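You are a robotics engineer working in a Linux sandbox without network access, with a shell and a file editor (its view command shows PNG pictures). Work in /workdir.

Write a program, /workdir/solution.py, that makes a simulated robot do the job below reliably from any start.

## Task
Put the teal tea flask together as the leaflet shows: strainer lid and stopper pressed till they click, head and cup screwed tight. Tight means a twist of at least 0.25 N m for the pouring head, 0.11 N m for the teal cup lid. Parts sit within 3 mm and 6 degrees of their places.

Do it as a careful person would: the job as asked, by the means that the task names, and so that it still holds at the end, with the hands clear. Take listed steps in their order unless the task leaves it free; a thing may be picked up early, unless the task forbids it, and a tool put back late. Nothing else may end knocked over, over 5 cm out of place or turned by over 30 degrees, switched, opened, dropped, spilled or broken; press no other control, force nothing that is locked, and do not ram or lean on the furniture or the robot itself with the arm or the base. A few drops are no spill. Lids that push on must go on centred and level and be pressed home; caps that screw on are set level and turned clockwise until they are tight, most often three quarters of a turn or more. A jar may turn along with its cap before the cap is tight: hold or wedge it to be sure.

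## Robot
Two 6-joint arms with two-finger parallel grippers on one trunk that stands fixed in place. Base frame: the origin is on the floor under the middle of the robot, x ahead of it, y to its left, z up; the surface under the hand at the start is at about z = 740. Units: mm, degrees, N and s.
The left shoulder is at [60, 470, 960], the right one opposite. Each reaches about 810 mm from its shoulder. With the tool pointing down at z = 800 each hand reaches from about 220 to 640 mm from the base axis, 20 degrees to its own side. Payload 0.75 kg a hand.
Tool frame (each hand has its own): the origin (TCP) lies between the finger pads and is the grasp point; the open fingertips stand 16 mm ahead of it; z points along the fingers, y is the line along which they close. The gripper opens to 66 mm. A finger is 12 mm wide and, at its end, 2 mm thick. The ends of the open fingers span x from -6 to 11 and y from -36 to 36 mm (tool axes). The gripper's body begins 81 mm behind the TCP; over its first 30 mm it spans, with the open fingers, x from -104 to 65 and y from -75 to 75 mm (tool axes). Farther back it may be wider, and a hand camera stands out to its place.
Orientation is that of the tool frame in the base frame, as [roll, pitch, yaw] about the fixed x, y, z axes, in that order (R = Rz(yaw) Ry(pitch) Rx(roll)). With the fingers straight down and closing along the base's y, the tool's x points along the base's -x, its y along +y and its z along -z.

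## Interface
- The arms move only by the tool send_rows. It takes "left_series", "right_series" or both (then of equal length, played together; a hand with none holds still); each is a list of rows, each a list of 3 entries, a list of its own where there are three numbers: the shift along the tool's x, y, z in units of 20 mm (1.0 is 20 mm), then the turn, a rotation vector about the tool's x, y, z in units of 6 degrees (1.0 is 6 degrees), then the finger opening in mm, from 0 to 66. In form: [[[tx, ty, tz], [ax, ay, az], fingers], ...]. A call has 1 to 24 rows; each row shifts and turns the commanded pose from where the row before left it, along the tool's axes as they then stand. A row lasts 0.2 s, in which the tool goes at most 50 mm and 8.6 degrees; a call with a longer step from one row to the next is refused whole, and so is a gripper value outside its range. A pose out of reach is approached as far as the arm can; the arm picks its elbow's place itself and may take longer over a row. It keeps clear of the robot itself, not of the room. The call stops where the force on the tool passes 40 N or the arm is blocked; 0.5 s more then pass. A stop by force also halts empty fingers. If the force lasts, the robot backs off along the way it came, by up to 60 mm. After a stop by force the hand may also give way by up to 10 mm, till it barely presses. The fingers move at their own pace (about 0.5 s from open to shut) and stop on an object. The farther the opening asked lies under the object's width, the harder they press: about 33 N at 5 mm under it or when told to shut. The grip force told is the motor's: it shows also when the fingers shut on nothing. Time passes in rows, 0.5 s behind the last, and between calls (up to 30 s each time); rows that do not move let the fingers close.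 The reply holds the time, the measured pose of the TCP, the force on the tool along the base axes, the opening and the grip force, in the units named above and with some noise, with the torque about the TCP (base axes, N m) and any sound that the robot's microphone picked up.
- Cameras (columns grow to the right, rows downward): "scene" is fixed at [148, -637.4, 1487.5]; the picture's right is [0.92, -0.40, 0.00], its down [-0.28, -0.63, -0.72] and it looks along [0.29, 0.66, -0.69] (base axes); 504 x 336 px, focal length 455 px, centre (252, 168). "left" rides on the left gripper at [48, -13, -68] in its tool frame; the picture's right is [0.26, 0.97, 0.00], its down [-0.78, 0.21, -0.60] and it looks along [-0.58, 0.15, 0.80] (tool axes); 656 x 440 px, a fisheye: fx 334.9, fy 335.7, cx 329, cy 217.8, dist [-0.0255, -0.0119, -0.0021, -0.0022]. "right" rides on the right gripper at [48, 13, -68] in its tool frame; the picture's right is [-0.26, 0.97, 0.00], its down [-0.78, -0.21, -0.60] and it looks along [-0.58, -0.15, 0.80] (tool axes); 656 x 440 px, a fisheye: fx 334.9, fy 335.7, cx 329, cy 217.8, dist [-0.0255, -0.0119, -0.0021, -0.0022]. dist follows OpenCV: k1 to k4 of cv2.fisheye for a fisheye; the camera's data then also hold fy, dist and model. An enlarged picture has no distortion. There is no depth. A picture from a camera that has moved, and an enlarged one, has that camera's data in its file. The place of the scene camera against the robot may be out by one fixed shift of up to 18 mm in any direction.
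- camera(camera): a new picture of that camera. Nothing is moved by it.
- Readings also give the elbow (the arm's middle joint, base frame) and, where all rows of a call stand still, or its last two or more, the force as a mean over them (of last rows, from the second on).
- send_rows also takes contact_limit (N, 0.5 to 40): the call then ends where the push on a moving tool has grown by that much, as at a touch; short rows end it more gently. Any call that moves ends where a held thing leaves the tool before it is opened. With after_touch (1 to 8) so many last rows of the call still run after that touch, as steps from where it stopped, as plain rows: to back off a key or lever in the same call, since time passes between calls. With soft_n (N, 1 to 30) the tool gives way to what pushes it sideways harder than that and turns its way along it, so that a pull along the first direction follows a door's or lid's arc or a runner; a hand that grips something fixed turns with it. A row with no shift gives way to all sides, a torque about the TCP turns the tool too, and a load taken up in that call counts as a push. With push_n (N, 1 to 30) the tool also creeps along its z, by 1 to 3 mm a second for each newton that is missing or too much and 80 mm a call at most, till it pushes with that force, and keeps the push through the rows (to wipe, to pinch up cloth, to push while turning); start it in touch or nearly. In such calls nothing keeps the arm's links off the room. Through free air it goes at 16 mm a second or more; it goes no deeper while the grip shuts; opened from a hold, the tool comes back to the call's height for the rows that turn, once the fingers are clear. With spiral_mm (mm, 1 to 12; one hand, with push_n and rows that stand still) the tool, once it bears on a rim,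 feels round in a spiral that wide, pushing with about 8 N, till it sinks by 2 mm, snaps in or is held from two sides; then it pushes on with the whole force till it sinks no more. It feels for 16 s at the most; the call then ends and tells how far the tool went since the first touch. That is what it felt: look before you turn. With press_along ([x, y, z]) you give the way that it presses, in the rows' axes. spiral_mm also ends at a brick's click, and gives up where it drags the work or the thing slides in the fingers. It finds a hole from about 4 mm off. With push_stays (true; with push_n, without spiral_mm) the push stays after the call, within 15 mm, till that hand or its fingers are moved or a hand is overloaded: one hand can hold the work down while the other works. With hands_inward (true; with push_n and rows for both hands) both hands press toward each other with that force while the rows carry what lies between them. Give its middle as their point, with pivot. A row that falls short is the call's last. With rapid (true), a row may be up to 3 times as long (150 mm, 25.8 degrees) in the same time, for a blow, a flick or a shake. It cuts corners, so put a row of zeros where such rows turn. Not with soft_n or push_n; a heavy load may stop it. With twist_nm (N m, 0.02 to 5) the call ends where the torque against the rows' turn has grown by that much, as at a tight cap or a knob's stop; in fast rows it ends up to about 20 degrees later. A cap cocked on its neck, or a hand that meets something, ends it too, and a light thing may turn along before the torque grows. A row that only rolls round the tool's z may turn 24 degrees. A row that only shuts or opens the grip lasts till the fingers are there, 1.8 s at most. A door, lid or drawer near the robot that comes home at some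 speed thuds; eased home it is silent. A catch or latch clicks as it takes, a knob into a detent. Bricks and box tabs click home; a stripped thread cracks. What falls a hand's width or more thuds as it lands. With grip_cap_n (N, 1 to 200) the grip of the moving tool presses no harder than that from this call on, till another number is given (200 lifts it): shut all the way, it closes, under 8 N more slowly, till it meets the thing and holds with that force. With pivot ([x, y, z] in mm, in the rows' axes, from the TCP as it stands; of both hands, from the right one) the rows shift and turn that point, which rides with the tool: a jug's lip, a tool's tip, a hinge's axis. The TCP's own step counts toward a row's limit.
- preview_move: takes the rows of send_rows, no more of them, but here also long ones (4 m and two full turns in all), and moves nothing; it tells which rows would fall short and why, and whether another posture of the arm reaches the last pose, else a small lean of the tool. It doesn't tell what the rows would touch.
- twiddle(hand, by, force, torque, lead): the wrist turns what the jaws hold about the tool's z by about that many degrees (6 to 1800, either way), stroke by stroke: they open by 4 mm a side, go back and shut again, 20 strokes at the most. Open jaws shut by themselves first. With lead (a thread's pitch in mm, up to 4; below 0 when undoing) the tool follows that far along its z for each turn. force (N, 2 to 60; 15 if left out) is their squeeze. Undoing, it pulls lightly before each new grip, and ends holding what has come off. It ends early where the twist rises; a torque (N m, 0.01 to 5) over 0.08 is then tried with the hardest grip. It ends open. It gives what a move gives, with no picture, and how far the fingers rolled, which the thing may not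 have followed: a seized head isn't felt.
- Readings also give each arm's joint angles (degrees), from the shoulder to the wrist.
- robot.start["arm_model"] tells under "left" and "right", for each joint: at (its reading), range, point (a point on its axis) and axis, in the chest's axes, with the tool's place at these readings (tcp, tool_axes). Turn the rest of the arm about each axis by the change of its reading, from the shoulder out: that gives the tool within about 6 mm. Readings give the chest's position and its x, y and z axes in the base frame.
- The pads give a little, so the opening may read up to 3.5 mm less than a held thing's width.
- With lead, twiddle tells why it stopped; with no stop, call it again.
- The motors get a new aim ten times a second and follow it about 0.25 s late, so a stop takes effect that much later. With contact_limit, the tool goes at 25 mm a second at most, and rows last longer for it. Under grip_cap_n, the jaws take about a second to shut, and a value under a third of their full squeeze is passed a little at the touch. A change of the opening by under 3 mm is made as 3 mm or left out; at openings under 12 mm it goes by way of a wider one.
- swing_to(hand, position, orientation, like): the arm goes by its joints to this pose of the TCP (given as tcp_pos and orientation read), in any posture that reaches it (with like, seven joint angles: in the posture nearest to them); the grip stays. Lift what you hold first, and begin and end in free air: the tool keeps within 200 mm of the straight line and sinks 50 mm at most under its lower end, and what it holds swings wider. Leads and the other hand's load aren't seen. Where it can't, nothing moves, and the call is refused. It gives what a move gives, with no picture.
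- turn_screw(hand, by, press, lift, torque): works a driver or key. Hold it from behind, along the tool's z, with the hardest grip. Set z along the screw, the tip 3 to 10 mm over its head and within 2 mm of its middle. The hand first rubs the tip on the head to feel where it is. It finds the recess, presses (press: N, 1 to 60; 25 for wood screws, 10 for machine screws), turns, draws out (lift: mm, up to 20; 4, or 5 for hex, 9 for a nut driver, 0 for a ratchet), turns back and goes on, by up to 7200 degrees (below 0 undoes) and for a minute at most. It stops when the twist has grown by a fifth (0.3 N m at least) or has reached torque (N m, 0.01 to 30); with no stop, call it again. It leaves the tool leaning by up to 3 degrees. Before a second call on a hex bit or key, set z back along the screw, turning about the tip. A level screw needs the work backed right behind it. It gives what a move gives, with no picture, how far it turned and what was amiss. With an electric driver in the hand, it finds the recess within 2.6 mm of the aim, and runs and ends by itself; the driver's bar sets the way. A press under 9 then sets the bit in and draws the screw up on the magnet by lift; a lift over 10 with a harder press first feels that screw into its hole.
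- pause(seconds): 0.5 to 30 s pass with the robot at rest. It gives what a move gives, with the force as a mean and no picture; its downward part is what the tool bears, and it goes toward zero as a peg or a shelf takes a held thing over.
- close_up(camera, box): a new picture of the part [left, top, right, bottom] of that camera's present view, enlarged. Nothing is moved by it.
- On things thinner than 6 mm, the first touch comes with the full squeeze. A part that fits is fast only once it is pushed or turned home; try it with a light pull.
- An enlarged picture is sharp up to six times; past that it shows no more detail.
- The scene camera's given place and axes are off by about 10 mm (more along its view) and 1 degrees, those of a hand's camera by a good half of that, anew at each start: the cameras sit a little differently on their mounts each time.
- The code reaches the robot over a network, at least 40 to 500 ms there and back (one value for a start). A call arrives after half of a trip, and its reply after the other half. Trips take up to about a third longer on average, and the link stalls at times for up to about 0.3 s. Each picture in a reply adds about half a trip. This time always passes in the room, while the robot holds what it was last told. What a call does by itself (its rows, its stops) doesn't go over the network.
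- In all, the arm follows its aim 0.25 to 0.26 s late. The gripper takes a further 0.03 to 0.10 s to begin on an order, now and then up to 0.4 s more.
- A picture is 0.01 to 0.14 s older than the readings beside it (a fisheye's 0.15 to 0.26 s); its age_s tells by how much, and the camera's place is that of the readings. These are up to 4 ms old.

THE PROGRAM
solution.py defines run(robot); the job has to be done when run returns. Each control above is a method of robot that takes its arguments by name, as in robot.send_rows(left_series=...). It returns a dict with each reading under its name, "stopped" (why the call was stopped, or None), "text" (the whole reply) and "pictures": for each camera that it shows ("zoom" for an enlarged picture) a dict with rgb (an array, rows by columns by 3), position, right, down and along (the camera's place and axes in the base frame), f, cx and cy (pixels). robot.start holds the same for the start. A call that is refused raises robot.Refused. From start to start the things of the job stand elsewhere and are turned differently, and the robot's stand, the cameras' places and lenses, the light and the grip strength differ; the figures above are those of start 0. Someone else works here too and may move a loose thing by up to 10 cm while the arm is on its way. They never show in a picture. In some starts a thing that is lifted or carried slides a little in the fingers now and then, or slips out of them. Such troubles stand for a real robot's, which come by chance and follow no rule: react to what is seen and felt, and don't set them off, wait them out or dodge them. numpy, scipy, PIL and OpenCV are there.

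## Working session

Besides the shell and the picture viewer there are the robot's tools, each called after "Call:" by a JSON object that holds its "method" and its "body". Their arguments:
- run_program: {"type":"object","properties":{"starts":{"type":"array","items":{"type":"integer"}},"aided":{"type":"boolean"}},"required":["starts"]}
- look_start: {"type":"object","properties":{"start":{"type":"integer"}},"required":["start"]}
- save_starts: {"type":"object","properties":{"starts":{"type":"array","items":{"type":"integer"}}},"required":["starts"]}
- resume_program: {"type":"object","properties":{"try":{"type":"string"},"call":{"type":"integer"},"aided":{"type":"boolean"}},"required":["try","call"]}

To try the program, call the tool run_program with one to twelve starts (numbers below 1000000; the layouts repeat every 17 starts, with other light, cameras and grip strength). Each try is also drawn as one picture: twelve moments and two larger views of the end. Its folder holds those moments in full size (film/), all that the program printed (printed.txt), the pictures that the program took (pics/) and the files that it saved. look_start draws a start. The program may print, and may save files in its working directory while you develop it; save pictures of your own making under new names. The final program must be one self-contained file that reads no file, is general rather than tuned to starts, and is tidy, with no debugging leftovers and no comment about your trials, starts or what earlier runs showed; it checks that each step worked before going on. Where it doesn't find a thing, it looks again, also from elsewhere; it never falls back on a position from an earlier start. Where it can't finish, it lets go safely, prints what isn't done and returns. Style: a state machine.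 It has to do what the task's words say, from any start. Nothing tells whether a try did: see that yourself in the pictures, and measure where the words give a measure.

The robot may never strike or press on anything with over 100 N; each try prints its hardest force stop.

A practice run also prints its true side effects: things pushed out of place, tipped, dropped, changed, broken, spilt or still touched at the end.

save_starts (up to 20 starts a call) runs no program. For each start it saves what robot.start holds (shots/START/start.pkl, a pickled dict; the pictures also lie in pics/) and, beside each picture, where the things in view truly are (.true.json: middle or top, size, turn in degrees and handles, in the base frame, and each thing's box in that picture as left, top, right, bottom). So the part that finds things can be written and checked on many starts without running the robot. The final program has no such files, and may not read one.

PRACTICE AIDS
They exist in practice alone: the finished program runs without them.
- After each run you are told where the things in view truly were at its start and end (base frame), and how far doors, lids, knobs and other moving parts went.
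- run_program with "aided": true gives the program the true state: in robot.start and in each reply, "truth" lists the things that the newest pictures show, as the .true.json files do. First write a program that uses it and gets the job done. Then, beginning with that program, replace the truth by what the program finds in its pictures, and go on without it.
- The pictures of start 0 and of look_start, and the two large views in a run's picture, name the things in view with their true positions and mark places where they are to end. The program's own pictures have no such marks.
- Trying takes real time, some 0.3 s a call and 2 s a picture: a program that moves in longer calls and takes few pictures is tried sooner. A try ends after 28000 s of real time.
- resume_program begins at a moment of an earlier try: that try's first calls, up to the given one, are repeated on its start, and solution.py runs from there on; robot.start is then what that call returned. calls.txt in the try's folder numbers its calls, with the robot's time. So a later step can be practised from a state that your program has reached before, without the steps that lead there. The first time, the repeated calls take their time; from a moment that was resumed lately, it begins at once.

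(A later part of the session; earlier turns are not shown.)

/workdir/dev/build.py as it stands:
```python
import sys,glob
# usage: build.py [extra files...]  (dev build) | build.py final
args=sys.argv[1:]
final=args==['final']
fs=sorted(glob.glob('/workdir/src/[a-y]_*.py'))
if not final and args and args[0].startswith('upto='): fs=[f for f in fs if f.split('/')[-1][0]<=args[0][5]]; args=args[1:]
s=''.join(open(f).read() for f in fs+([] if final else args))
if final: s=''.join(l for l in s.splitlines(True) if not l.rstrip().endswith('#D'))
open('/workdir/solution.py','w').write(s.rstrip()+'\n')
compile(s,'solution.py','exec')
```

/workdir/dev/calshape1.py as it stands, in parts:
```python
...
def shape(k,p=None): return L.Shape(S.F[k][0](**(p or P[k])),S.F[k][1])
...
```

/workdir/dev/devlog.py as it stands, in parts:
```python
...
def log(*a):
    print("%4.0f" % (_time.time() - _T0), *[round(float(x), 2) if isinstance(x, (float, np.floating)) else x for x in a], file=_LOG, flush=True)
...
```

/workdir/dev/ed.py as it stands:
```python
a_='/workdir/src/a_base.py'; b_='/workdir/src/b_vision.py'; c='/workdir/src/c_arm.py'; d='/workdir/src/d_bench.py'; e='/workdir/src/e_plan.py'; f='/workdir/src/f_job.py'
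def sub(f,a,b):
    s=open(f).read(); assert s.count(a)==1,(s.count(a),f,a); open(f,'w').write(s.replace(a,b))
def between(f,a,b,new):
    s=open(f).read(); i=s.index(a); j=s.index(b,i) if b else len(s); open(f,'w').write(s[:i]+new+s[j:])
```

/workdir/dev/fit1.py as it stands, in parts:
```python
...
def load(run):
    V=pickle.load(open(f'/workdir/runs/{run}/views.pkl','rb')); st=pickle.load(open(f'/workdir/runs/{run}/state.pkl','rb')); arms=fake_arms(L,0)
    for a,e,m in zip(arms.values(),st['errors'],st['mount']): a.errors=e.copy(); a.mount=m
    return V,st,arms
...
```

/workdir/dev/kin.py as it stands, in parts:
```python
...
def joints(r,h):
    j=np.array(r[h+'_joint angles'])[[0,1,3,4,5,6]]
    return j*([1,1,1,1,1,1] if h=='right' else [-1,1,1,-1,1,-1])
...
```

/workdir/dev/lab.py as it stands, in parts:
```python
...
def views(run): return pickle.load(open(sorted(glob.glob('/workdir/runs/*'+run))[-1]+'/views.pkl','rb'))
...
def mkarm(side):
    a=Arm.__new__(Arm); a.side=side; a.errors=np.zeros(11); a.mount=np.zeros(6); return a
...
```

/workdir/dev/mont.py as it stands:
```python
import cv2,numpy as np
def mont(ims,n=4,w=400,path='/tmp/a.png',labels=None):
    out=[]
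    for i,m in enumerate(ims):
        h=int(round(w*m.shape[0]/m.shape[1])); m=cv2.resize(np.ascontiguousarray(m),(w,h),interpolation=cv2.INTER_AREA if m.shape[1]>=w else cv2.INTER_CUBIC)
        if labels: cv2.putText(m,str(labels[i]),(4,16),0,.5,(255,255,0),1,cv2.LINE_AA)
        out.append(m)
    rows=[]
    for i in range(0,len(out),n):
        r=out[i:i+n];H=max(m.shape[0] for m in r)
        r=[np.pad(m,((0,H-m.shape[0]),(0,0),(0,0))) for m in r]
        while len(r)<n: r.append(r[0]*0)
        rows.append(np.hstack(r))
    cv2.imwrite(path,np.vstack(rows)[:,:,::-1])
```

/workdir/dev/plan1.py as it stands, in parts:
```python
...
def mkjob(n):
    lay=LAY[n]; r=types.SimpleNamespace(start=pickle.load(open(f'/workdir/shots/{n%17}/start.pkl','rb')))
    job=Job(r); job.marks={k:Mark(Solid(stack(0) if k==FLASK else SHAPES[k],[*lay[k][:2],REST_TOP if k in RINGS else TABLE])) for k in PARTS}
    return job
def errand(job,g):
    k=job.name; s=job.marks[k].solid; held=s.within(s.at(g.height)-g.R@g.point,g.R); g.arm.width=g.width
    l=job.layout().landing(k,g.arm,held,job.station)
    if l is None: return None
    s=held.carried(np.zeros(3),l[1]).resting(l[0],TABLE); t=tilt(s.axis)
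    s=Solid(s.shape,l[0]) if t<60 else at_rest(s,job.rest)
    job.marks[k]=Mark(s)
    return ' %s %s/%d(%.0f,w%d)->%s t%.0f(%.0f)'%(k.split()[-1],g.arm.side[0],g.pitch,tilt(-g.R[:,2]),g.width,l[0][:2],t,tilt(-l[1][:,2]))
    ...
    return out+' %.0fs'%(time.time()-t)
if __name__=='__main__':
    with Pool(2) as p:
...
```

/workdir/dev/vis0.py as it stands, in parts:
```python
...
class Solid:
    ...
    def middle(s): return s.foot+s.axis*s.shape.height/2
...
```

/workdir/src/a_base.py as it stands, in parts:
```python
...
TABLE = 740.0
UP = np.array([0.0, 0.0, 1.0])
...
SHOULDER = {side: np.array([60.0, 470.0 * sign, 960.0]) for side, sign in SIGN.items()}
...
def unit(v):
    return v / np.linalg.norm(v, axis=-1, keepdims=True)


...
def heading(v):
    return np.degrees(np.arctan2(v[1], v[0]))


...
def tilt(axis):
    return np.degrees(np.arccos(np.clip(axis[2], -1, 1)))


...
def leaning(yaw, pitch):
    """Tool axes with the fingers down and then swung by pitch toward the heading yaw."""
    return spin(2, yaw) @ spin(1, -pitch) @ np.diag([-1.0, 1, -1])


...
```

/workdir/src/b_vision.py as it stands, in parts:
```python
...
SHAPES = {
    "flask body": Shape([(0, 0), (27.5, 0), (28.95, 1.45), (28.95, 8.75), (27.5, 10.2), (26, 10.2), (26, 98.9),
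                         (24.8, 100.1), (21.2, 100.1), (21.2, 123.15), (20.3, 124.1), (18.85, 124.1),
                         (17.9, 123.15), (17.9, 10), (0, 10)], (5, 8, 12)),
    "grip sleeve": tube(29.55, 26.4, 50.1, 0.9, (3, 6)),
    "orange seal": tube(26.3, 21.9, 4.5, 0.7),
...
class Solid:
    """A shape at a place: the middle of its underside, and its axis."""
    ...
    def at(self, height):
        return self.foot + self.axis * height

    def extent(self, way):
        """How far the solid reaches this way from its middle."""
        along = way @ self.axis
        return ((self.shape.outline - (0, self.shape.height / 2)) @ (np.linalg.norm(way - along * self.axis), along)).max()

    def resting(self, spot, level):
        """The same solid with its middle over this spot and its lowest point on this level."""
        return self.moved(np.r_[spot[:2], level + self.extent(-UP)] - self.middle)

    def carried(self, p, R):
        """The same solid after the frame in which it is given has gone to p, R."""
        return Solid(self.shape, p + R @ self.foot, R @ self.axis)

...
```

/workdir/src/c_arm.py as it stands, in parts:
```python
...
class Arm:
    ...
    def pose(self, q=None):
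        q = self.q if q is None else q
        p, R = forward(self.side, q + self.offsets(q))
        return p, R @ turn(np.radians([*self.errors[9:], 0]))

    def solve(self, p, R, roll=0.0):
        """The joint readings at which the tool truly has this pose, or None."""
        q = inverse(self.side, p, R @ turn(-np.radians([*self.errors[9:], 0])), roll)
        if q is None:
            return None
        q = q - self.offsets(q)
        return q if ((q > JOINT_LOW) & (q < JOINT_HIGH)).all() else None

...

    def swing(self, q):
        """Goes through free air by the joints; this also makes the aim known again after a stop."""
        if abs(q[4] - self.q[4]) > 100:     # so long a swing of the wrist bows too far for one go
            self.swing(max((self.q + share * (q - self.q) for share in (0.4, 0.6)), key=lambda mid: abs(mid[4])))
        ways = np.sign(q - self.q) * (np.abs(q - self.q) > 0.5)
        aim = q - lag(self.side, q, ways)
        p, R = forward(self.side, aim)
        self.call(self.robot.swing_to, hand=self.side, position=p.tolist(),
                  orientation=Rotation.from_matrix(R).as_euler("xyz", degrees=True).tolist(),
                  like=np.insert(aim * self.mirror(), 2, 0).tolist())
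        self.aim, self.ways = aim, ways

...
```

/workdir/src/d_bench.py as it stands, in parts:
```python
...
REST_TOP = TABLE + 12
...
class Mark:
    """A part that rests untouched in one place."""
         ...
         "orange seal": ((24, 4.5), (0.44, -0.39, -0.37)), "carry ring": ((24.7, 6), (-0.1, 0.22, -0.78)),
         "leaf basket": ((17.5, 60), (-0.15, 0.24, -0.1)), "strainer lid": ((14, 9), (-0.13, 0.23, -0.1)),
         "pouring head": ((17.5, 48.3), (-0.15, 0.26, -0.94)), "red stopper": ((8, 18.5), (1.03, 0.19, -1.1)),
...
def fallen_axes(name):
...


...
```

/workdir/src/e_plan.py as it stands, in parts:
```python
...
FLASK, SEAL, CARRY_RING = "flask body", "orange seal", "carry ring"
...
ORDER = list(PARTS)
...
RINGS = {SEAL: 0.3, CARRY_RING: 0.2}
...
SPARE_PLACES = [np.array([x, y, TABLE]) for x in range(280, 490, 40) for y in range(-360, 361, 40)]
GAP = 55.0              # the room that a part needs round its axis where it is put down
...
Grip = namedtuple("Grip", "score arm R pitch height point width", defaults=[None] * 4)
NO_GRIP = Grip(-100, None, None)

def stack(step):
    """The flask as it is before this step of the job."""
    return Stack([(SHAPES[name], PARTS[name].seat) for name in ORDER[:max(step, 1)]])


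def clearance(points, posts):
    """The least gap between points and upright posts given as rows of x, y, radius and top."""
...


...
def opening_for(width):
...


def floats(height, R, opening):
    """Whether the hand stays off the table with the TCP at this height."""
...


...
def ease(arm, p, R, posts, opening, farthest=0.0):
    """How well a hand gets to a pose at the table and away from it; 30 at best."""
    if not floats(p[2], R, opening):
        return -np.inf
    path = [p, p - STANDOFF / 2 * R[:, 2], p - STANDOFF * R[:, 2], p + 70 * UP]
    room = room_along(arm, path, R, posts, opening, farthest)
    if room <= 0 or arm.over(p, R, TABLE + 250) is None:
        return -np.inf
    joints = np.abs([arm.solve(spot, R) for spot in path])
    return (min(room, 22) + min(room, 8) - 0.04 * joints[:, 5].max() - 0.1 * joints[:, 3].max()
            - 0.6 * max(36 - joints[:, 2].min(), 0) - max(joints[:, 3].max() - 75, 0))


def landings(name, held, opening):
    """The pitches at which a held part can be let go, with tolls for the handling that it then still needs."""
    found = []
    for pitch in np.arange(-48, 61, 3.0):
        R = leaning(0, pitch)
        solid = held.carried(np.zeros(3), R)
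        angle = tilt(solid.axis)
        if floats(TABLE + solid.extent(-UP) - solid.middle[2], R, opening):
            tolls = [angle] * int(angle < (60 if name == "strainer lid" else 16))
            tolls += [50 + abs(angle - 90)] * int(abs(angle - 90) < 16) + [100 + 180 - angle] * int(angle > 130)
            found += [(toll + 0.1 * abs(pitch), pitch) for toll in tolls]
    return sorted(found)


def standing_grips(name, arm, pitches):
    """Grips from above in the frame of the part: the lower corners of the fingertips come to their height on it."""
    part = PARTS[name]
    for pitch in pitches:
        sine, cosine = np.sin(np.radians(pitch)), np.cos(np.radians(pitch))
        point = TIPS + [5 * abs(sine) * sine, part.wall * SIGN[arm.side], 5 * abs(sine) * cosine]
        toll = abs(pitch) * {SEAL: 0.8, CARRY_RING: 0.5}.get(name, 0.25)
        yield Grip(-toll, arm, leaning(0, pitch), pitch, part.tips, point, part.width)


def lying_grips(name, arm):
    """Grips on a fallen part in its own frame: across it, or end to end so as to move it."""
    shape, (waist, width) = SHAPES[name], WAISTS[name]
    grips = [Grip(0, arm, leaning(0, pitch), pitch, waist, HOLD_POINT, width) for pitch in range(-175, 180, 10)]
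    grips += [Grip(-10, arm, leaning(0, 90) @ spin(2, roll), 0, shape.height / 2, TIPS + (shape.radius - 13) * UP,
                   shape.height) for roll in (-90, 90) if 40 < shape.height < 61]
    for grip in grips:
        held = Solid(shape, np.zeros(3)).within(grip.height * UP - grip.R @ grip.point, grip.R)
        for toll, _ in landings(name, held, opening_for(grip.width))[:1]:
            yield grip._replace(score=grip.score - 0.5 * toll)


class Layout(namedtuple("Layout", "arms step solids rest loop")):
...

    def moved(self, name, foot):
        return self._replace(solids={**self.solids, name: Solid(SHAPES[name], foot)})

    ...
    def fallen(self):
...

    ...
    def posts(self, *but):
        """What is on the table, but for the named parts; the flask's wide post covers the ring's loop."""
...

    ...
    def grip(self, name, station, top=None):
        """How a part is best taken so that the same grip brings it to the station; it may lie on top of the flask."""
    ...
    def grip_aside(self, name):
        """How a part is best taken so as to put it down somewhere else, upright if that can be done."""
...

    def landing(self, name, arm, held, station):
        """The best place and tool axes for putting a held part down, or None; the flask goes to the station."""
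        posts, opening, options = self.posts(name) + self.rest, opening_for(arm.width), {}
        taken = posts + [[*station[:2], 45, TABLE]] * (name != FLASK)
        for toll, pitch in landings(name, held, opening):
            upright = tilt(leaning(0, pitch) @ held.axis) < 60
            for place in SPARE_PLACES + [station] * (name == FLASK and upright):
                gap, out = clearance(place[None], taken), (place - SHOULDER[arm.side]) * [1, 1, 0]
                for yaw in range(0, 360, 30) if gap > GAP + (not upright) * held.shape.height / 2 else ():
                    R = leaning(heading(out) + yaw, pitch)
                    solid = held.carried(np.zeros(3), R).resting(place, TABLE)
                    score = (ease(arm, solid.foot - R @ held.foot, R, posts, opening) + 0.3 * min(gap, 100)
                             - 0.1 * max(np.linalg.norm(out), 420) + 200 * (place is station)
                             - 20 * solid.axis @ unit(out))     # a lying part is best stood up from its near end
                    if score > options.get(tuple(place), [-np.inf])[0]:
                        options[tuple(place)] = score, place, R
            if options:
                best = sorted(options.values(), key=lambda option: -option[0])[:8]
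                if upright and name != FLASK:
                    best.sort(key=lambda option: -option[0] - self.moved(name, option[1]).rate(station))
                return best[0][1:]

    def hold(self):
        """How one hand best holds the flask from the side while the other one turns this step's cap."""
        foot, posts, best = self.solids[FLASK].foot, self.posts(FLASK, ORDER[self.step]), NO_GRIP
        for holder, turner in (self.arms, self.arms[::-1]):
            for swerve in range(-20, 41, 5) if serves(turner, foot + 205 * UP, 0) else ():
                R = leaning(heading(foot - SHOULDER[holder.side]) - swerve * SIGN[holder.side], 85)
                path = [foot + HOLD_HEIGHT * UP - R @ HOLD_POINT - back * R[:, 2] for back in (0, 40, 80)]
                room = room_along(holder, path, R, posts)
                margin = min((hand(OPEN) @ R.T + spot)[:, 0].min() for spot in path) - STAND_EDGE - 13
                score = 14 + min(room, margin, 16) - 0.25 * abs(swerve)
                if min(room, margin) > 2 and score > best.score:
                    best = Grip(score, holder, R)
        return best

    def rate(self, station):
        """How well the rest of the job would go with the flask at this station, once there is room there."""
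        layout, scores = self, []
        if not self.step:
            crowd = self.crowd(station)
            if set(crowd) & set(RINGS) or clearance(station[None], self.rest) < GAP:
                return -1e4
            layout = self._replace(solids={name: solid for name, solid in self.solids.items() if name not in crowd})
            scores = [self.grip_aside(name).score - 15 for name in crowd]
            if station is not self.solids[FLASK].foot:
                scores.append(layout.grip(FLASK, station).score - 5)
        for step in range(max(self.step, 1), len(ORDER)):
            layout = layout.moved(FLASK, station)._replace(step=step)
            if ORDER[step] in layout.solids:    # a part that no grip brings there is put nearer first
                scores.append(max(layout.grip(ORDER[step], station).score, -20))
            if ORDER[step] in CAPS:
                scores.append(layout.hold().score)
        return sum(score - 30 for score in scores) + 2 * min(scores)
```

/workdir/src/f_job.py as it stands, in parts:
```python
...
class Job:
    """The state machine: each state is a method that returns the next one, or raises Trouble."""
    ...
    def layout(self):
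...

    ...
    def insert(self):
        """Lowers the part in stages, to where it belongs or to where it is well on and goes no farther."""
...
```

```bash
cd /workdir && python3 - <<'E'
import sys; sys.path.insert(0,'dev')
from ed import *
sub(a_,'return np.degrees(np.arccos(np.clip(axis[2], -1, 1)))','return float(np.degrees(np.arccos(np.clip(axis[2], -1, 1))))')
E
cd dev; OMP_NUM_THREADS=1 OPENBLAS_NUM_THREADS=1 timeout 575 python3 plan1.py
```

```text
 0 [337.  57.] [280.  20.] rate 11 | body l/0(0,w42)->[280.  20.] t0(0) | l60/0 l30/0 l57/0 r40/27 l57/0 r29/0 [r30] r96/0 r22/0 [r30] 23s
 1 [510.  53.] [280. -40.] rate -7 | body l/18(18,w42)->[280. -40.] t0(18) | l68/18 l42/0 l72/0 l23/0 l47/0 r141/0 [r35] l72/36 r24/0 [r35] 35s
 2 [510.  61.] [280.  80.] rate -16 | body l/18(18,w42)->[280.  80.] t0(18) | l23/9 l42/0 l81/0 r25/18 l57/0 l41/18 [r30] r66/9 r267/18 [r30] 48s
 3 [503. -98.] [280.  20.] rate -11 | body r/9(9,w42)->[280.  20.] t0(9) | l22/0 l42/0 l89/0 r23/0 l52/0 l30/9 [l35] r25/27 r97/0 [r30] 40s
 4 [322.  65.] [322.  65.] rate -3 | | l22/0 l42/0 l79/0 l46/27 l84/0 r27/18 [r20] r53/36 r243/18 [r20] 30s
 5 [ 528. -294.] [280.  20.] rate -14 | body r/0(0,w42)->[280.  20.] t0(0) | r73/0 l22/0 l33/0 r89/0 l37/18 l29/0 [r35] r41/0 r89/0 [r30] 20s
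 6 [456.  87.] [280.  60.] rate -16 | body l/0(0,w42)->[280.  60.] t0(0) | r42/9 l42/0 l91/0 r19/9 l74/18 l35/0 [r30] r24/27 r178/18 [r30] 27s
 7 [ 547. -208.] [280. -40.] rate -40 | lid l/0(0,w58)->[320. 320.] t0(0) body r/0(0,w42)->[280. -40.] t0(0) | l56/18 l23/0 l22/0 l22/0 r32/27 l30/0 [l30] r39/0 l105/9 [l30] 51s
 8 [389.  59.] [330. -20.] rate -2 | body l/0(0,w42)->[330. -20.] t0(0) | l31/36 l42/0 l89/0 r42/18 l23/18 r38/0 [l20] r92/18 r87/0 [l20] 24s
 9 [453. -16.] [280. -40.] rate -41 | lid l/9(9,w58)->[360. 360.] t0(9) body r/9(9,w42)->[280. -40.] t0(9) | l38/0 l43/0 l58/0 r148/27 l22/0 r123/0 [l30] l32/18 l96/9 [l30] 43s
10 [ 420. -101.] [280.  80.] rate -17 | body r/9(9,w42)->[280.  80.] t0(9) | r48/27 l36/0 l44/0 l74/18 l18/0 l14/0 [r30] l29/0 r316/18 [r30] 33s
11 [481.  32.] [330.   0.] rate -34 | stopper l/0(0,w30)->[360. 240.] t0(0) body l/18(18,w42)->[330.   0.] t0(18) | l70/0 l42/0 l127/0 l40/27 l26/0 r23/0 [r20] l47/0 l70/0 [l20] 35s
12 [353. 187.] [330.   0.] rate 11 | body l/0(0,w42)->[330.   0.] t0(0) | l71/18 l24/0 l50/0 l38/0 l52/0 l24/0 [l20] l43/18 r24/9 [l20] 28s
13 [494.  -5.] [280.  20.] rate -42 | head l/-9(9,w49)->[440. 360.] t0(9) body l/27(27,w42)->[280.  20.] t0(27) | l62/0 l25/0 l62/0 r62/0 r84/0 l59/0 [r30] r124/18 r133/0 [r30] 49s
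14 [ 415. -114.] [305. -20.] rate -57 | body r/0(0,w42)->[305. -20.] t0(0) | l22/0 r24/0 r50/36 l34/18 l30/27 r36/0 [l25] r15/27 r76/18 [l25] 27s
15 [586. 243.] [280. 120.] rate -3 | body l/9(9,w42)->[280. 120.] t0(9) | l62/9 l42/0 l127/0 l31/0 r35/18 l78/27 [r25] l46/9 r184/27 [r25] 30s
16 [519. -43.] [280.  20.] rate -3 | body r/18(18,w42)->[280.  20.] t0(18) | l36/18 l22/0 l48/0 r24/0 l59/0 r53/0 [r30] r34/0 r192/18 [r30] 39s
```

```bash
cd /workdir/dev && cat > plan2.py <<'E'
from plan1 import *
ST={0:(280,20),1:(280,-40),2:(280,80),3:(280,20),4:(322,65),5:(280,20),6:(280,60),8:(330,-20),10:(280,80),12:(330,0),15:(280,120),16:(280,20)}
def one(i):
    rnd=np.random.default_rng(i); n=list(ST)[i%12]; job=mkjob(n); t0=time.time()
    seal, ring = (job.marks[name].solid.foot for name in RINGS); job.loop = unit((ring - seal) * [1, 1, 0])
    job.rest = [[*(seal + job.loop * along)[:2], 21, REST_TOP + 6] for along in range(-15, 135, 20)]
    job.station=st=np.array([*ST[n],TABLE]); k=rnd.choice([k for k in ORDER if k not in RINGS]); k=str(k); job.step=ORDER.index(k)
    s0=job.marks[k].solid
    if job.step: job.marks[FLASK]=Mark(Solid(stack(job.step),st))
    while True:
        axes=fallen_axes(k); ax=axes[rnd.integers(len(axes))] if rnd.random()<.75 else (axes[-1] if k!='strainer lid' else UP)
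        s=Solid(s0.shape,[0,0,0],ax).resting(s0.foot+rnd.normal(0,70,3),TABLE); X=np.array([1.,0,0])
        s=s.moved([max(181-s.middle[0]+s.extent(-X),0)+min(max(630,s0.foot[0]+30)-s.middle[0]-s.extent(X),0),0,0])
        pts=np.array([s.at(h) for h in np.linspace(0,s.shape.height,5)])*[1,1,0]+[0,0,TABLE]
        if clearance(pts,job.layout().posts(k))>s.shape.radius*.9 and abs(s.middle[1])<480: break
    job.marks[k]=Mark(s); out='%d L%d %s at %s t%.0f y%.0f:'%(i,n,k,s.middle[:2].round(),tilt(s.axis),heading(s.axis))
    for it in range(5):
        job.errand=k; lo=job.layout()
        if lo.grip(k,st).arm: return 'ok'+str(it)+' '+out+' %.0fs'%(time.time()-t0)
        g=lo.grip_aside(k)
        if not g.arm: return 'NOGRIP '+out
        r=errand(job,g)
        if not r: return 'NOLAND '+out+' %s %s'%(g.pitch,g.R[:,2])
        out+=r[r.index(' ',1):]
        if k==FLASK and not job.layout().fallen(): return 'ok%d '%(it+1)+out
    return 'LOOP '+out
if __name__=='__main__':
    with Pool(2) as p:
        for o in p.imap(one,range(int(sys.argv[1]),int(sys.argv[2]))): print(o,flush=True)
E
OMP_NUM_THREADS=1 OPENBLAS_NUM_THREADS=1 timeout 575 python3 plan2.py 0 60 > /tmp/p2.txt; cut -d' ' -f1 /tmp/p2.txt | sort | uniq -c; grep -v -E "^ok[01]" /tmp/p2.txt | cut -c1-230; grep ^ok1 /tmp/p2.txt | head -8
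```

```text
     12 LOOP
      1 NOGRIP
      1 ok0
     29 ok1
     15 ok2
      1 ok3
      1 ok4
ok2 3 L3 red stopper at [411. -52.] t90 y20: r/85(21,w30)->[ 440. -320.] t91(6) r/-45(47,w30)->[ 360. -360.] t3(42) 5s
NOGRIP 4 L4 red stopper at [617. -27.] t90 y-20:
ok2 5 L5 pouring head at [426. 105.] t180 y0: l/145(35,w49)->[360. 360.] t91(54) l/75(25,w49)->[360. 360.] t15(60) 7s
LOOP 6 L6 strainer lid at [409. 101.] t140 y-160: l/-145(13,w41)->[280. 360.] t100(45) l/-105(6,w41)->[280. 360.] t90(15) l/-105(15,w41)->[280. 280.] t90(15) l/-105(15,w41)->[280. 280.] t90(15) l/-105(15,w41)->[280. 280.] t90(15)
LOOP 7 L8 cup lid at [ 462. -247.] t180 y0: r/-125(55,w58)->[ 280. -280.] t89(36) r/-105(16,w58)->[ 280. -360.] t90(15) r/-105(15,w58)->[ 280. -360.] t90(15) r/-105(15,w58)->[ 280. -360.] t90(15) r/-105(15,w58)->[ 280. -360.] t90(
LOOP 8 L10 red stopper at [351. 142.] t180 y0: l/155(25,w30)->[280. 240.] t104(51) l/-115(12,w30)->[320. 280.] t91(24) l/-105(15,w30)->[280. 360.] t90(15) l/-105(15,w30)->[280. 360.] t90(15) l/-105(15,w30)->[280. 360.] t90(15)
LOOP 10 L15 red stopper at [340.  -9.] t180 y0: r/155(25,w30)->[ 400. -360.] t104(51) r/-105(2,w30)->[ 280. -360.] t90(15) r/-105(15,w30)->[ 280. -360.] t90(15) r/-105(15,w30)->[ 280. -360.] t90(15) r/-105(15,w30)->[ 280. -360.] t
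ok2 11 L16 flask body at [569. -79.] t92 y40: r/115(25,w52)->[ 440. -320.] t91(24) r/-45(52,w52)->[280.  20.] t0(45)
ok2 12 L0 pouring head at [ 495. -106.] t180 y0: r/155(25,w49)->[ 320. -320.] t95(60) r/65(42,w49)->[ 440. -360.] t5(60) 6s
LOOP 13 L1 cup lid at [507. -68.] t180 y0: l/-135(45,w58)->[280. 200.] t90(45) l/-105(15,w58)->[280. 200.] t90(15) l/-105(15,w58)->[280. 200.] t90(15) l/-105(15,w58)->[280. 200.] t90(15) l/-105(15,w58)->[280. 200.] t90(15)
ok2 15 L3 cup lid at [ 305. -240.] t180 y0: r/135(45,w58)->[ 400. -240.] t90(45) r/-45(50,w58)->[ 320. -320.] t0(45) 5s
ok2 16 L4 strainer lid at [440. 477.] t140 y100: l/-135(14,w41)->[360. 240.] t90(45) l/-45(48,w41)->[280. 360.] t6(39) 5s
LOOP 19 L8 pouring head at [ 400. -249.] t180 y0: r/-135(45,w49)->[ 280. -360.] t90(45) r/-105(15,w49)->[ 280. -360.] t90(15) r/-105(15,w49)->[ 280. -360.] t90(15) r/-105(15,w49)->[ 280. -360.] t90(15) r/-105(15,w49)->[ 280. -360.
LOOP 22 L15 red stopper at [304. -72.] t90 y120: l/-85(11,w30)->[320. 280.] t91(6) l/-105(15,w30)->[280. 360.] t90(15) l/-105(15,w30)->[280. 360.] t90(15) l/-105(15,w30)->[280. 360.] t90(15) l/-105(15,w30)->[280. 360.] t90(15)
LOOP 25 L1 strainer lid at [475.  51.] t140 y60: l/-135(8,w41)->[280. 200.] t90(45) l/-115(25,w41)->[280. 200.] t91(24) l/-115(24,w41)->[280. 200.] t91(24) l/-115(24,w41)->[280. 200.] t91(24) l/-115(24,w41)->[280. 200.] t91(24)
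ok2 28 L4 pouring head at [362. -86.] t180 y0: r/145(35,w49)->[ 280. -240.] t91(54) r/65(44,w49)->[ 320. -320.] t5(60) 4s
ok2 31 L8 strainer lid at [526. -58.] t140 y-20: r/-135(14,w41)->[ 280. -360.] t90(45) r/-85(8,w41)->[ 320. -360.] t43(42) 5s
ok4 34 L15 flask body at [601. 277.] t180 y0: l/-145(35,w52)->[280. 240.] t97(48) l/-105(10,w52)->[280. 120.] t90(15) l/-95(9,w52)->[280. 120.] t89(6) l/75(49,w52)->[280. 120.] t15(60)
ok2 36 L0 leaf basket at [531. -30.] t86 y60: r/115(29,w41)->[ 440. -360.] t91(24) r/-45(51,w41)->[ 360. -360.] t0(45) 7s
ok2 40 L4 strainer lid at [272. 449.] t140 y-60: l/105(39,w41)->[320. 240.] t90(15) l/-75(19,w41)->[280. 320.] t33(42) 8s
ok2 41 L5 pouring head at [443. 111.] t180 y0: l/145(35,w49)->[360. 360.] t91(54) l/75(25,w49)->[360. 360.] t15(60) 5s
ok2 43 L8 strainer lid at [443. -54.] t140 y-120: r/-135(14,w41)->[ 280. -360.] t90(45) r/-85(8,w41)->[ 320. -360.] t43(42) 6s
ok2 46 L15 strainer lid at [491. -59.] t140 y-20: r/135(14,w41)->[ 440. -320.] t90(45) r/-45(48,w41)->[ 360. -360.] t6(39) 4s
ok2 48 L0 flask body at [397.  12.] t180 y0: l/-125(55,w52)->[480. 360.] t89(36) l/65(24,w52)->[280.  20.] t5(60)
LOOP 50 L2 red stopper at [ 412. -319.] t180 y0: r/155(25,w30)->[ 400. -360.] t104(51) r/-105(2,w30)->[ 280. -360.] t90(15) r/-105(15,w30)->[ 280. -360.] t90(15) r/-105(15,w30)->[ 280. -360.] t90(15) r/-105(15,w30)->[ 280. -360.] 
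ok3 53 L5 red stopper at [ 508. -335.] t90 y0: r/95(5,w30)->[ 440. -320.] t89(6) r/-105(18,w30)->[ 360. -360.] t90(15) r/-55(36,w30)->[ 360. -360.] t13(42) 5s
LOOP 55 L8 cup lid at [460. -84.] t180 y0: r/-125(55,w58)->[ 280. -280.] t89(36) r/-105(16,w58)->[ 280. -360.] t90(15) r/-105(15,w58)->[ 280. -360.] t90(15) r/-105(15,w58)->[ 280. -360.] t90(15) r/-105(15,w58)->[ 280. -360.] t90(1
LOOP 57 L12 flask body at [325. 209.] t92 y180: l/-105(16,w52)->[280. 120.] t90(15) l/-105(17,w52)->[280. 120.] t90(15) l/-105(17,w52)->[280. 120.] t90(15) l/-105(17,w52)->[280. 120.] t90(15) l/-105(17,w52)->[280. 120.] t90(15)
ok2 58 L15 strainer lid at [ 562. -102.] t140 y100: r/135(14,w41)->[ 440. -320.] t90(45) r/-45(48,w41)->[ 360. -360.] t6(39) 6s
LOOP 59 L16 red stopper at [541. -89.] t180 y0: r/155(25,w30)->[ 400. -360.] t104(51) r/-105(2,w30)->[ 280. -360.] t90(15) r/-105(15,w30)->[ 280. -360.] t90(15) r/-105(15,w30)->[ 280. -360.] t90(15) r/-105(15,w30)->[ 280. -360.] t
ok1 0 L0 red stopper at [ 538. -239.] t90 y-120: r/55(36,w30)->[ 440. -320.] t4(51) 3s
ok1 2 L2 red stopper at [ 336. -393.] t90 y80: r/55(36,w30)->[ 440. -360.] t4(51) 5s
ok1 9 L12 leaf basket at [336. 219.] t86 y-40: l/65(23,w41)->[280. 280.] t5(60) 4s
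ok1 14 L2 grip sleeve at [214. -23.] t90 y-80: r/65(46,w59)->[ 440. -360.] t5(60) 9s
ok1 17 L5 red stopper at [ 408. -358.] t90 y-40: r/55(35,w30)->[ 440. -360.] t4(51) 2s
ok1 18 L6 cup lid at [ 592. -237.] t90 y140: r/45(45,w58)->[ 440. -320.] t0(45) 2s
ok1 20 L10 cup lid at [ 597. -276.] t90 y100: r/55(36,w58)->[ 440. -320.] t1(54) 2s
ok1 21 L12 leaf basket at [327. 291.] t86 y-80: l/55(36,w41)->[280. 280.] t1(54) 5s
```

```bash
cd /workdir && python3 - <<'E'
import sys; sys.path.insert(0,'dev')
from ed import *
between(e,'def landings(','def standing_grips','''def landings(name, held, opening):
    """The pitches at which a held part can be let go, with tolls for the handling that it then still needs."""
    # It is stood up, else laid on its side, else left upside down; the lid drops upright from a steep tilt.
    tilts = ((0, 60, 0), (140, 12, 100)) if name == "strainer lid" else ((0, 16, 0), (90, 16, 50), (180, 8, 100))
    found = []
    for pitch in np.arange(-48, 61, 3.0):
        R = leaning(0, pitch)
        solid = held.carried(np.zeros(3), R)
        if floats(TABLE + solid.extent(-UP) - solid.middle[2], R, opening):
            misses = [(abs(tilt(solid.axis) - angle), slack, toll) for angle, slack, toll in tilts]
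            found += [(toll + miss + 0.1 * abs(pitch), pitch) for miss, slack, toll in misses if miss < slack]
    return sorted(found)


''')
sub(e,'grip.score - 0.5 * toll)','grip.score - 0.8 * toll)')
sub(e,'NO_GRIP = Grip(-100,','NO_GRIP = Grip(-150,')
sub(e,'''    def moved(self, name, foot):
        return self._replace(solids={**self.solids, name: Solid(SHAPES[name], foot)})''','''    def moved(self, name, solid):
        return self._replace(solids={**self.solids, name: solid})''')
sub(e,'layout.moved(FLASK, station)._replace','layout.moved(FLASK, Solid(stack(step), station))._replace')
between(e,'    def landing(','    def hold(','''    def landing(self, name, arm, held, station):
        """The best place and tool axes for putting a held part down, or None; the flask goes to the station."""
        posts, opening, options = self.posts(name) + self.rest, opening_for(arm.width), {}
        taken = posts + [[*station[:2], 45, TABLE]] * (name != FLASK)
        for _, pitch in landings(name, held, opening):
            upright = tilt(leaning(0, pitch) @ held.axis) < 60
            for place in SPARE_PLACES + [station] * (name == FLASK and upright):
                gap, out = clearance(place[None], taken), (place - SHOULDER[arm.side]) * [1, 1, 0]
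                for yaw in range(0, 360, 30) if gap > GAP + (not upright) * held.shape.height / 2 else ():
                    R = leaning(heading(out) + yaw, pitch)
                    solid = held.carried(np.zeros(3), R).resting(place, TABLE)
                    score = (ease(arm, solid.foot - R @ held.foot, R, posts, opening) + 0.3 * min(gap, 100)
                             - 0.1 * max(np.linalg.norm(out), 420) + 200 * (place is station))
                    if not upright:     # it will be taken again from its top end, and not over the robot's stand
                        score += 0.3 * min(place[0], 400) - 20 * solid.axis @ unit(out)
                    if score > options.get(tuple(place), [-np.inf])[0]:
                        options[tuple(place)] = score, place, R, Solid(held.shape, place) if upright else solid
            if options:
                return max(sorted(options.values(), key=lambda option: option[0])[-8:],
                           key=lambda option: option[0] + self.moved(name, option[3]).outlook(name, station))[1:3]

    def outlook(self, name, station):
        """How well the job would go on from here, after this part has been put down."""
        if name in self.fallen():
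            return self.grip_aside(name).score
        return 0 if name == FLASK else self.rate(station)

''')
E
cd dev; OMP_NUM_THREADS=1 OPENBLAS_NUM_THREADS=1 timeout 575 python3 plan2.py 0 80 > /tmp/p2.txt; cut -d' ' -f1 /tmp/p2.txt | sort | uniq -c; grep -v -E "^ok[012]" /tmp/p2.txt | cut -c1-230; grep strainer /tmp/p2.txt | head -5
```

```text
      2 NOGRIP
      4 ok0
     45 ok1
     29 ok2
NOGRIP 4 L4 red stopper at [617. -27.] t90 y-20:
NOGRIP 61 L1 leaf basket at [202. 103.] t180 y0:
ok0 1 L1 strainer lid at [535. 119.] t0 y0: 0s
ok2 6 L6 strainer lid at [409. 101.] t140 y-160: l/-155(18,w41)->[400. 320.] t140(15) l/-95(45,w41)->[280. 360.] t53(42) 7s
ok1 16 L4 strainer lid at [440. 477.] t140 y100: l/105(39,w41)->[360. 240.] t54(51) 4s
ok1 25 L1 strainer lid at [475.  51.] t140 y60: l/-95(46,w41)->[280. 200.] t53(42) 3s
ok2 31 L8 strainer lid at [526. -58.] t140 y-20: r/155(16,w41)->[ 400. -360.] t140(15) r/-95(47,w41)->[ 320. -360.] t53(42) 10s
```

```bash
cd /workdir && for s in 3 8 12 15; do grep -- "-- call" runs/035_start$s/log.txt | tail -1; tail -1 runs/035_start$s/calls.txt; done; for s in 51 55 60 61; do grep -A1 TROUBLE runs/036_start$s/log.txt | grep -- "-- call" | head -3 | tr '\n' ' '; echo; done; grep -A1 TROUBLE runs/028_start47/log.txt | grep -- "-- call" | head -2
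```

```text
 392 -- call 233 survey
232 391.3 s camera
 372 -- call 227 survey
226 394.9 s camera
 462 -- call 252 survey
251 436.9 s camera
 421 -- call 244 survey
243 408.8 s camera
 370 -- call 65 recover  674 -- call 170 recover  854 -- call 225 recover 
 715 -- call 182 recover  876 -- call 236 recover 1026 -- call 286 recover 
 408 -- call 50 recover  570 -- call 94 recover 1954 -- call 541 recover 
1642 -- call 447 recover 1778 -- call 502 recover 1919 -- call 552 recover 
 664 -- call 166 recover
 808 -- call 226 recover
```

```bash
cd /workdir && cp runs/035_start3/st0233.pkl runs/035_start3/st0232.pkl; cp runs/035_start8/st0227.pkl runs/035_start8/st0226.pkl; cp runs/035_start12/st0252.pkl runs/035_start12/st0251.pkl; cp runs/035_start15/st0244.pkl runs/035_start15/st0243.pkl
cat > dev/expN.py <<'E'
RESUME=['035_start3:232','035_start8:226','035_start12:251','035_start15:243']
def HACK(job,state):
    job.doubtful=set(ORDER); job.errand=None
    adv=Job.advance
    def advance(self):
        if self.step==0: return self.finish
        return adv(self)
    Job.advance=advance
E
python3 dev/build.py dev/devlog.py dev/expN.py
```

```text
(no output)
```

Call:
{"method": "resume_program", "body": {"try": "035_start8", "call": 226}}

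```text
start 8: the program ran to its end; ended at 791 s after 97 calls; force stops 0; side effects: none; picture: runs/038_start8/film.png
truly, at the start (base frame, mm): teal flask body middle [389.0, 59.0, 802.0], turned 66.0 degrees; grip sleeve middle [567.0, 7.0, 765.0], turned 174.0 degrees; orange seal middle [482.0, 155.0, 754.0], turned -62.0 degrees; carry ring middle [435.0, 243.0, 755.0], turned 118.0 degrees; leaf basket middle [542.0, -93.0, 770.0], turned 130.0 degrees; strainer lid middle [484.0, 10.0, 750.0], turned -62.0 degrees; pouring head middle [371.0, -206.0, 764.0], turned -165.0 degrees; red stopper middle [549.0, -381.0, 749.0], turned 58.0 degrees; teal cup lid middle [481.0, -185.0, 765.0], turned 129.0 degrees; ring rest middle [456.0, 203.0, 746.0], turned -62.0 degrees
truly, at the end (base frame, mm): 
Trouble: the left arm refused a move: it found no way there; nothing moved
Trouble: the left arm refused a move: it found no way there; nothing moved
Trouble: the left arm refused a move: it found no way there; nothing moved
Trouble: the left arm refused a move: it found no way there; nothing moved
Trouble: the left arm refused a move: it found no way there; nothing moved
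Trouble: the left arm refused a move: it found no way there; nothing moved
Trouble: the left arm refused a move: it found no way there; nothing moved
Trouble: the left arm refused a move: it found no way there; nothing moved
Trouble: the left arm refused a move: it found no way there; nothing moved
Not done: grip sleeve, orange seal, carry ring, leaf basket, strainer lid, pouring head, red stopper, cup lid
```

```bash
cd /workdir && grep -v -E "settle|pic " runs/038_start8/log.txt | cut -c1-420 | head -40; tail -22 runs/038_start8/calls.txt | head -12
```

```text
 362 resume (0.5, '/workdir/runs/035_start8/st0226.pkl') 394.4
 362 -- call 226 survey
 749 survey {'orange seal': (5, 490.0, 150.0), 'cup lid': (3, 559.0, -213.0), 'strainer lid': (4, 490.0, 6.0), 'carry ring': (3, 452.0, 224.0), 'flask body': (3, 267.0, 157.0, 91, 144), 'grip sleeve': (3, 565.0, 22.0), 'red stopper': (2, 558.0, -446.0), 'pouring head': (2, 357.0, -227.0, 97, 14), 'leaf basket': (2, 593.0, -107.0, 86, -1)}
 749 -- call 254 plan
 764 station [330.  80. 740.] -628.94 [] [array([-0.76,  0.24, -0.45, -0.69, -3.28, -0.29, -0.36,  0.27,  0.42,  0.25,  0.18]), array([-0.7 ,  0.52, -0.31, -0.03,  0.26, -0.84, -0.75,  0.05,  0.03, -0.05,  0.18])]
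 764 -- call 254 arrange
 764 -- call 254 take
 764    grip flask body left score -13 yaw -38 pitch -105 errand [-0.25  0.05 -0.97] 52
 782       other 0.84 vs 0.84 [-0.81  0.59 -0.03] [-0.81  0.59 -0.03]
 782       other 0.28 vs 0.84 [ 0.79 -0.61  0.07] [-0.81  0.59 -0.03]
 782       other 0.26 vs 0.84 [-0.93  0.35 -0.08] [-0.81  0.59 -0.03]
 782       other 0.14 vs 0.84 [ 0.01 -0.   -1.  ] [-0.81  0.59 -0.03]
 782       other 0.28 vs 0.84 [ 0.93 -0.37 -0.07] [-0.81  0.59 -0.03]
 783       other 0.20 vs 0.84 [-0.48  0.88 -0.01] [-0.81  0.59 -0.03]
 783    note flask body score 0.84 [   0.03   -0.07   -0.96 -100.06   73.52] [316.43 121.72 768.41] 91.97
 795    gripped 51.3 32.4 [-58.43  -0.27  -4.39] [ 0.97 -0.    0.26]
 798 -- call 264 put_down
 799    held 0.89 [-58.73   0.37  -4.77] [ 0.97 -0.    0.26] 51.3 moved [0.84 0.29 0.56]
 804    landing flask body [360.  80. 740.] tool [-0.16  0.21 -0.97] part [-0.61  0.79  0.  ]
 826    held 0.89 [-58.74   0.35  -4.74] [ 0.97 -0.    0.26] 51.3 moved [-0.29  0.47  0.32]
 845       other 0.85 vs 0.85 [-0.61  0.79 -0.03] [-0.61  0.79 -0.03]
 845       other 0.33 vs 0.85 [-0.73  0.69 -0.05] [-0.61  0.79 -0.03]
 845       other 0.28 vs 0.85 [ 0.55 -0.83  0.05] [-0.61  0.79 -0.03]
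 846       other 0.24 vs 0.85 [ 0.71 -0.7   0.03] [-0.61  0.79 -0.03]
 846       other 0.21 vs 0.85 [-0.16  0.98 -0.1 ] [-0.61  0.79 -0.03]
 846       other 0.19 vs 0.85 [ 0.02 -0.03 -1.  ] [-0.61  0.79 -0.03]
 846    note flask body score 0.85 [  0.08  -0.02  -1.17 -75.36  98.7 ] [393.23  28.94 768.03] 91.73
 846 -- call 275 arrange
 846 -- call 275 take
 846    grip flask body left score 19 yaw -40 pitch -45 errand [ 0.32 -0.67 -0.67] 52
 860       other 0.35 vs 0.93 [ 0.52 -0.85 -0.03] [-0.61  0.79 -0.03]
 861       other 0.36 vs 0.93 [-0.52  0.85 -0.05] [-0.61  0.79 -0.03]
 861       other 0.27 vs 0.93 [ 0.75 -0.67 -0.03] [-0.61  0.79 -0.03]
 861       other 0.34 vs 0.93 [-0.75  0.66 -0.02] [-0.61  0.79 -0.03]
 861       other 0.40 vs 0.93 [ 0.19 -0.98 -0.06] [-0.61  0.79 -0.03]
 862       other 0.29 vs 0.93 [-0.16  0.99 -0.  ] [-0.61  0.79 -0.03]
 862    note flask body score 0.93 [  0.74  -1.1   -0.69 -75.45  98.64] [390.3   30.63 768.5 ] 91.7
 880    gripped 51.3 32.1 [-42.59   0.8   57.28] [ 0.71 -0.   -0.7 ]
 884 -- call 290 put_down
 886    held 0.93 [-43.66   0.47  58.26] [ 0.71 -0.01 -0.7 ] 51.3 moved [ 1.01  0.08 -0.01]
293 736.1 s send_rows
294 736.5 s close_up
295 741.5 s send_rows
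296 741.9 s close_up
297 747.2 s send_rows
298 747.4 s close_up
299 753.0 s send_rows
300 753.3 s close_up
301 759.2 s send_rows
302 759.5 s close_up
303 764.9 s send_rows
304 765.2 s close_up
```

```bash
cd /workdir && grep -v -E "settle|pic " runs/038_start8/log.txt | cut -c1-220 | sed -n 41,48p; python3 - <<'E'
import sys; sys.path.insert(0,'dev')
from lab import *
d=pickle.load(open(sorted(glob.glob('runs/038_start8/st*.pkl'))[-2],'rb'))
a=mkarm('left'); vars(a).update(d['arms'][0]); print(a.q, a.pose()[0])
V=views('038_start8')
E
grep -n "no way" -r runs/0[0-2]*/log.txt | cut -c1-100 | head
```

```text
 887    landing flask body [330.  80. 740.] tool [-0.58 -0.4  -0.71] part [-0.   -0.01  1.  ]
 893 TROUBLE the left arm refused a move: it found no way there; nothing moved
 893 -- call 293 recover
 900    held 0.91 [-43.67   0.56  58.26] [ 0.71 -0.01 -0.7 ] 51.3 moved [-0.62  0.86 -0.11]
 901    landing flask body [330.  80. 740.] tool [-0.58 -0.4  -0.71] part [-0.   -0.01  1.  ]
 903 TROUBLE the left arm refused a move: it found no way there; nothing moved
 903 -- call 296 recover
 909    held 0.92 [-43.67   0.52  58.26] [ 0.71 -0.01 -0.7 ] 51.3 moved [-0.68  1.04 -0.14]
[-47.28  10.14 122.36  89.6   -8.61 -94.  ] [350.25  85.64 912.08]
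runs/021_start3/log.txt:108:<run_path>.Trouble: the right arm refused a move: it found no way there;
runs/024_start0/log.txt:232: 866 TROUBLE the right arm refused a move: it found no way there; nothin
runs/024_start0/log.txt:394:2159 TROUBLE the right arm refused a move: it found no way there; nothin
```

```bash
cd /workdir && python3 - <<'E'
import sys; sys.path.insert(0,'dev')
from ed import *
between(c,'    def swing(self, q):','        ways = np.sign(q - self.q)','''    def swing(self, q, splits=2):
        """Goes through free air by the joints; this also makes the aim known again after a stop."""
        middle = max((self.q + share * (q - self.q) for share in (0.4, 0.6)), key=lambda mid: abs(mid[4]))
        (p, R), floor = self.pose(middle), min(self.pose()[0][2], self.pose(q)[0][2])
        if splits and (p[2] < floor - 20 or abs(q[4] - self.q[4]) > 100):   # the tool would bow down too far in one go
            raised = self.solve(np.r_[p[:2], max(p[2], floor)], R, middle[3])
            self.swing(middle if raised is None else raised, splits - 1)
            return self.swing(q, splits - 1)
''')
sub(e,'''            - 0.6 * max(36 - joints[:, 2].min(), 0) - max(joints[:, 3].max() - 75, 0))''','''            - 0.6 * max(36 - joints[:, 2].min(), 0) - max(joints[:, 3].max() - 75, 0) - max(10 - joints[:, 4].min(), 0))''')
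E
python3 dev/build.py dev/devlog.py dev/expN.py
```

```text
(no output)
```

Call:
{"method": "resume_program", "body": {"try": "035_start8", "call": 226}}

```text
start 8: the program ran to its end; ended at 798 s after 96 calls; force stops 0; side effects: none; picture: runs/039_start8/film.png
truly, at the start (base frame, mm): teal flask body middle [389.0, 59.0, 802.0], turned 66.0 degrees; grip sleeve middle [567.0, 7.0, 765.0], turned 174.0 degrees; orange seal middle [482.0, 155.0, 754.0], turned -62.0 degrees; carry ring middle [435.0, 243.0, 755.0], turned 118.0 degrees; leaf basket middle [542.0, -93.0, 770.0], turned 130.0 degrees; strainer lid middle [484.0, 10.0, 750.0], turned -62.0 degrees; pouring head middle [371.0, -206.0, 764.0], turned -165.0 degrees; red stopper middle [549.0, -381.0, 749.0], turned 58.0 degrees; teal cup lid middle [481.0, -185.0, 765.0], turned 129.0 degrees; ring rest middle [456.0, 203.0, 746.0], turned -62.0 degrees
truly, at the end (base frame, mm): 
Trouble: the left arm refused a move: it found no way there; nothing moved
Trouble: the left arm refused a move: it found no way there; nothing moved
Trouble: the left arm refused a move: it found no way there; nothing moved
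Trouble: the left arm refused a move: it found no way there; nothing moved
Trouble: the left arm refused a move: it found no way there; nothing moved
Trouble: the left arm refused a move: it found no way there; nothing moved
Trouble: the left arm refused a move: it found no way there; nothing moved
Trouble: the left arm refused a move: it found no way there; nothing moved
Trouble: the left arm refused a move: it found no way there; nothing moved
Not done: grip sleeve, orange seal, carry ring, leaf basket, strainer lid, pouring head, red stopper, cup lid
```

```bash
cd /workdir && cat > dev/rl.sh <<'E'
#!/bin/bash
# rescue log: rl.sh RUNDIRGLOB
for d in /workdir/runs/$1; do echo "== $d"; grep -E "survey \{|grip |gripped|landing|TROUBLE|note|STOP|HEARD|==" $d/log.txt | sed -E 's/score ([0-9.]+) \[[^]]*\]/\1/' | cut -c1-${2:-200}; done
E
chmod +x dev/rl.sh; dev/rl.sh '039*' 330
```

```text
== /workdir/runs/039_start8
 394 survey {'orange seal': (5, 490.0, 149.0), 'strainer lid': (4, 490.0, 6.0), 'cup lid': (3, 559.0, -214.0), 'carry ring': (3, 452.0, 225.0), 'flask body': (4, 267.0, 156.0, 92, 144), 'red stopper': (2, 558.0, -447.0), 'grip sleeve': (3, 565.0, 22.0), 'pouring head': (2, 357.0, -228.0, 98, 14), 'leaf basket': (2, 708.0, 142.0,
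 419    grip flask body left score -13 yaw -38 pitch -105 errand [-0.25  0.05 -0.97] 52
 446    note flask body 0.85 [316.74 121.3  768.17] 91.96
 455    gripped 51.0 31.5 [-59.43  -0.02  -5.52] [ 0.97 -0.    0.26]
 466    landing flask body [360.  80. 740.] tool [-0.16  0.21 -0.97] part [-0.61  0.79 -0.  ]
 502    note flask body 0.84 [395.16  31.28 767.99] 91.71
 502    grip flask body left score 19 yaw -40 pitch -45 errand [ 0.33 -0.67 -0.67] 52
 518    note flask body 0.92 [393.07  33.27 768.22] 91.71
 532    gripped 50.5 32.1 [-41.63   0.06  56.99] [ 0.71  0.   -0.71]
 542    landing flask body [330.  80. 740.] tool [-0.58 -0.4  -0.71] part [ 0.   -0.01  1.  ]
 548 TROUBLE the left arm refused a move: it found no way there; nothing moved
 554    landing flask body [330.  80. 740.] tool [-0.58 -0.4  -0.71] part [ 0.   -0.01  1.  ]
 556 TROUBLE the left arm refused a move: it found no way there; nothing moved
 563    landing flask body [330.  80. 740.] tool [-0.58 -0.4  -0.71] part [ 0.   -0.01  1.  ]
 566 TROUBLE the left arm refused a move: it found no way there; nothing moved
 572    landing flask body [330.  80. 740.] tool [-0.58 -0.4  -0.71] part [ 0.   -0.01  1.  ]
 575 TROUBLE the left arm refused a move: it found no way there; nothing moved
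 581    landing flask body [330.  80. 740.] tool [-0.58 -0.4  -0.71] part [ 0.   -0.01  1.  ]
 585 TROUBLE the left arm refused a move: it found no way there; nothing moved
 591    landing flask body [330.  80. 740.] tool [-0.58 -0.4  -0.71] part [ 0.   -0.01  1.  ]
 593 TROUBLE the left arm refused a move: it found no way there; nothing moved
 599    landing flask body [330.  80. 740.] tool [-0.58 -0.4  -0.71] part [ 0.   -0.01  1.  ]
 602 TROUBLE the left arm refused a move: it found no way there; nothing moved
 608    landing flask body [330.  80. 740.] tool [-0.58 -0.4  -0.71] part [ 0.   -0.01  1.  ]
 611 TROUBLE the left arm refused a move: it found no way there; nothing moved
 617    landing flask body [330.  80. 740.] tool [-0.58 -0.4  -0.71] part [ 0.   -0.01  1.  ]
 619 TROUBLE the left arm refused a move: it found no way there; nothing moved
 625    HEARD thud
```

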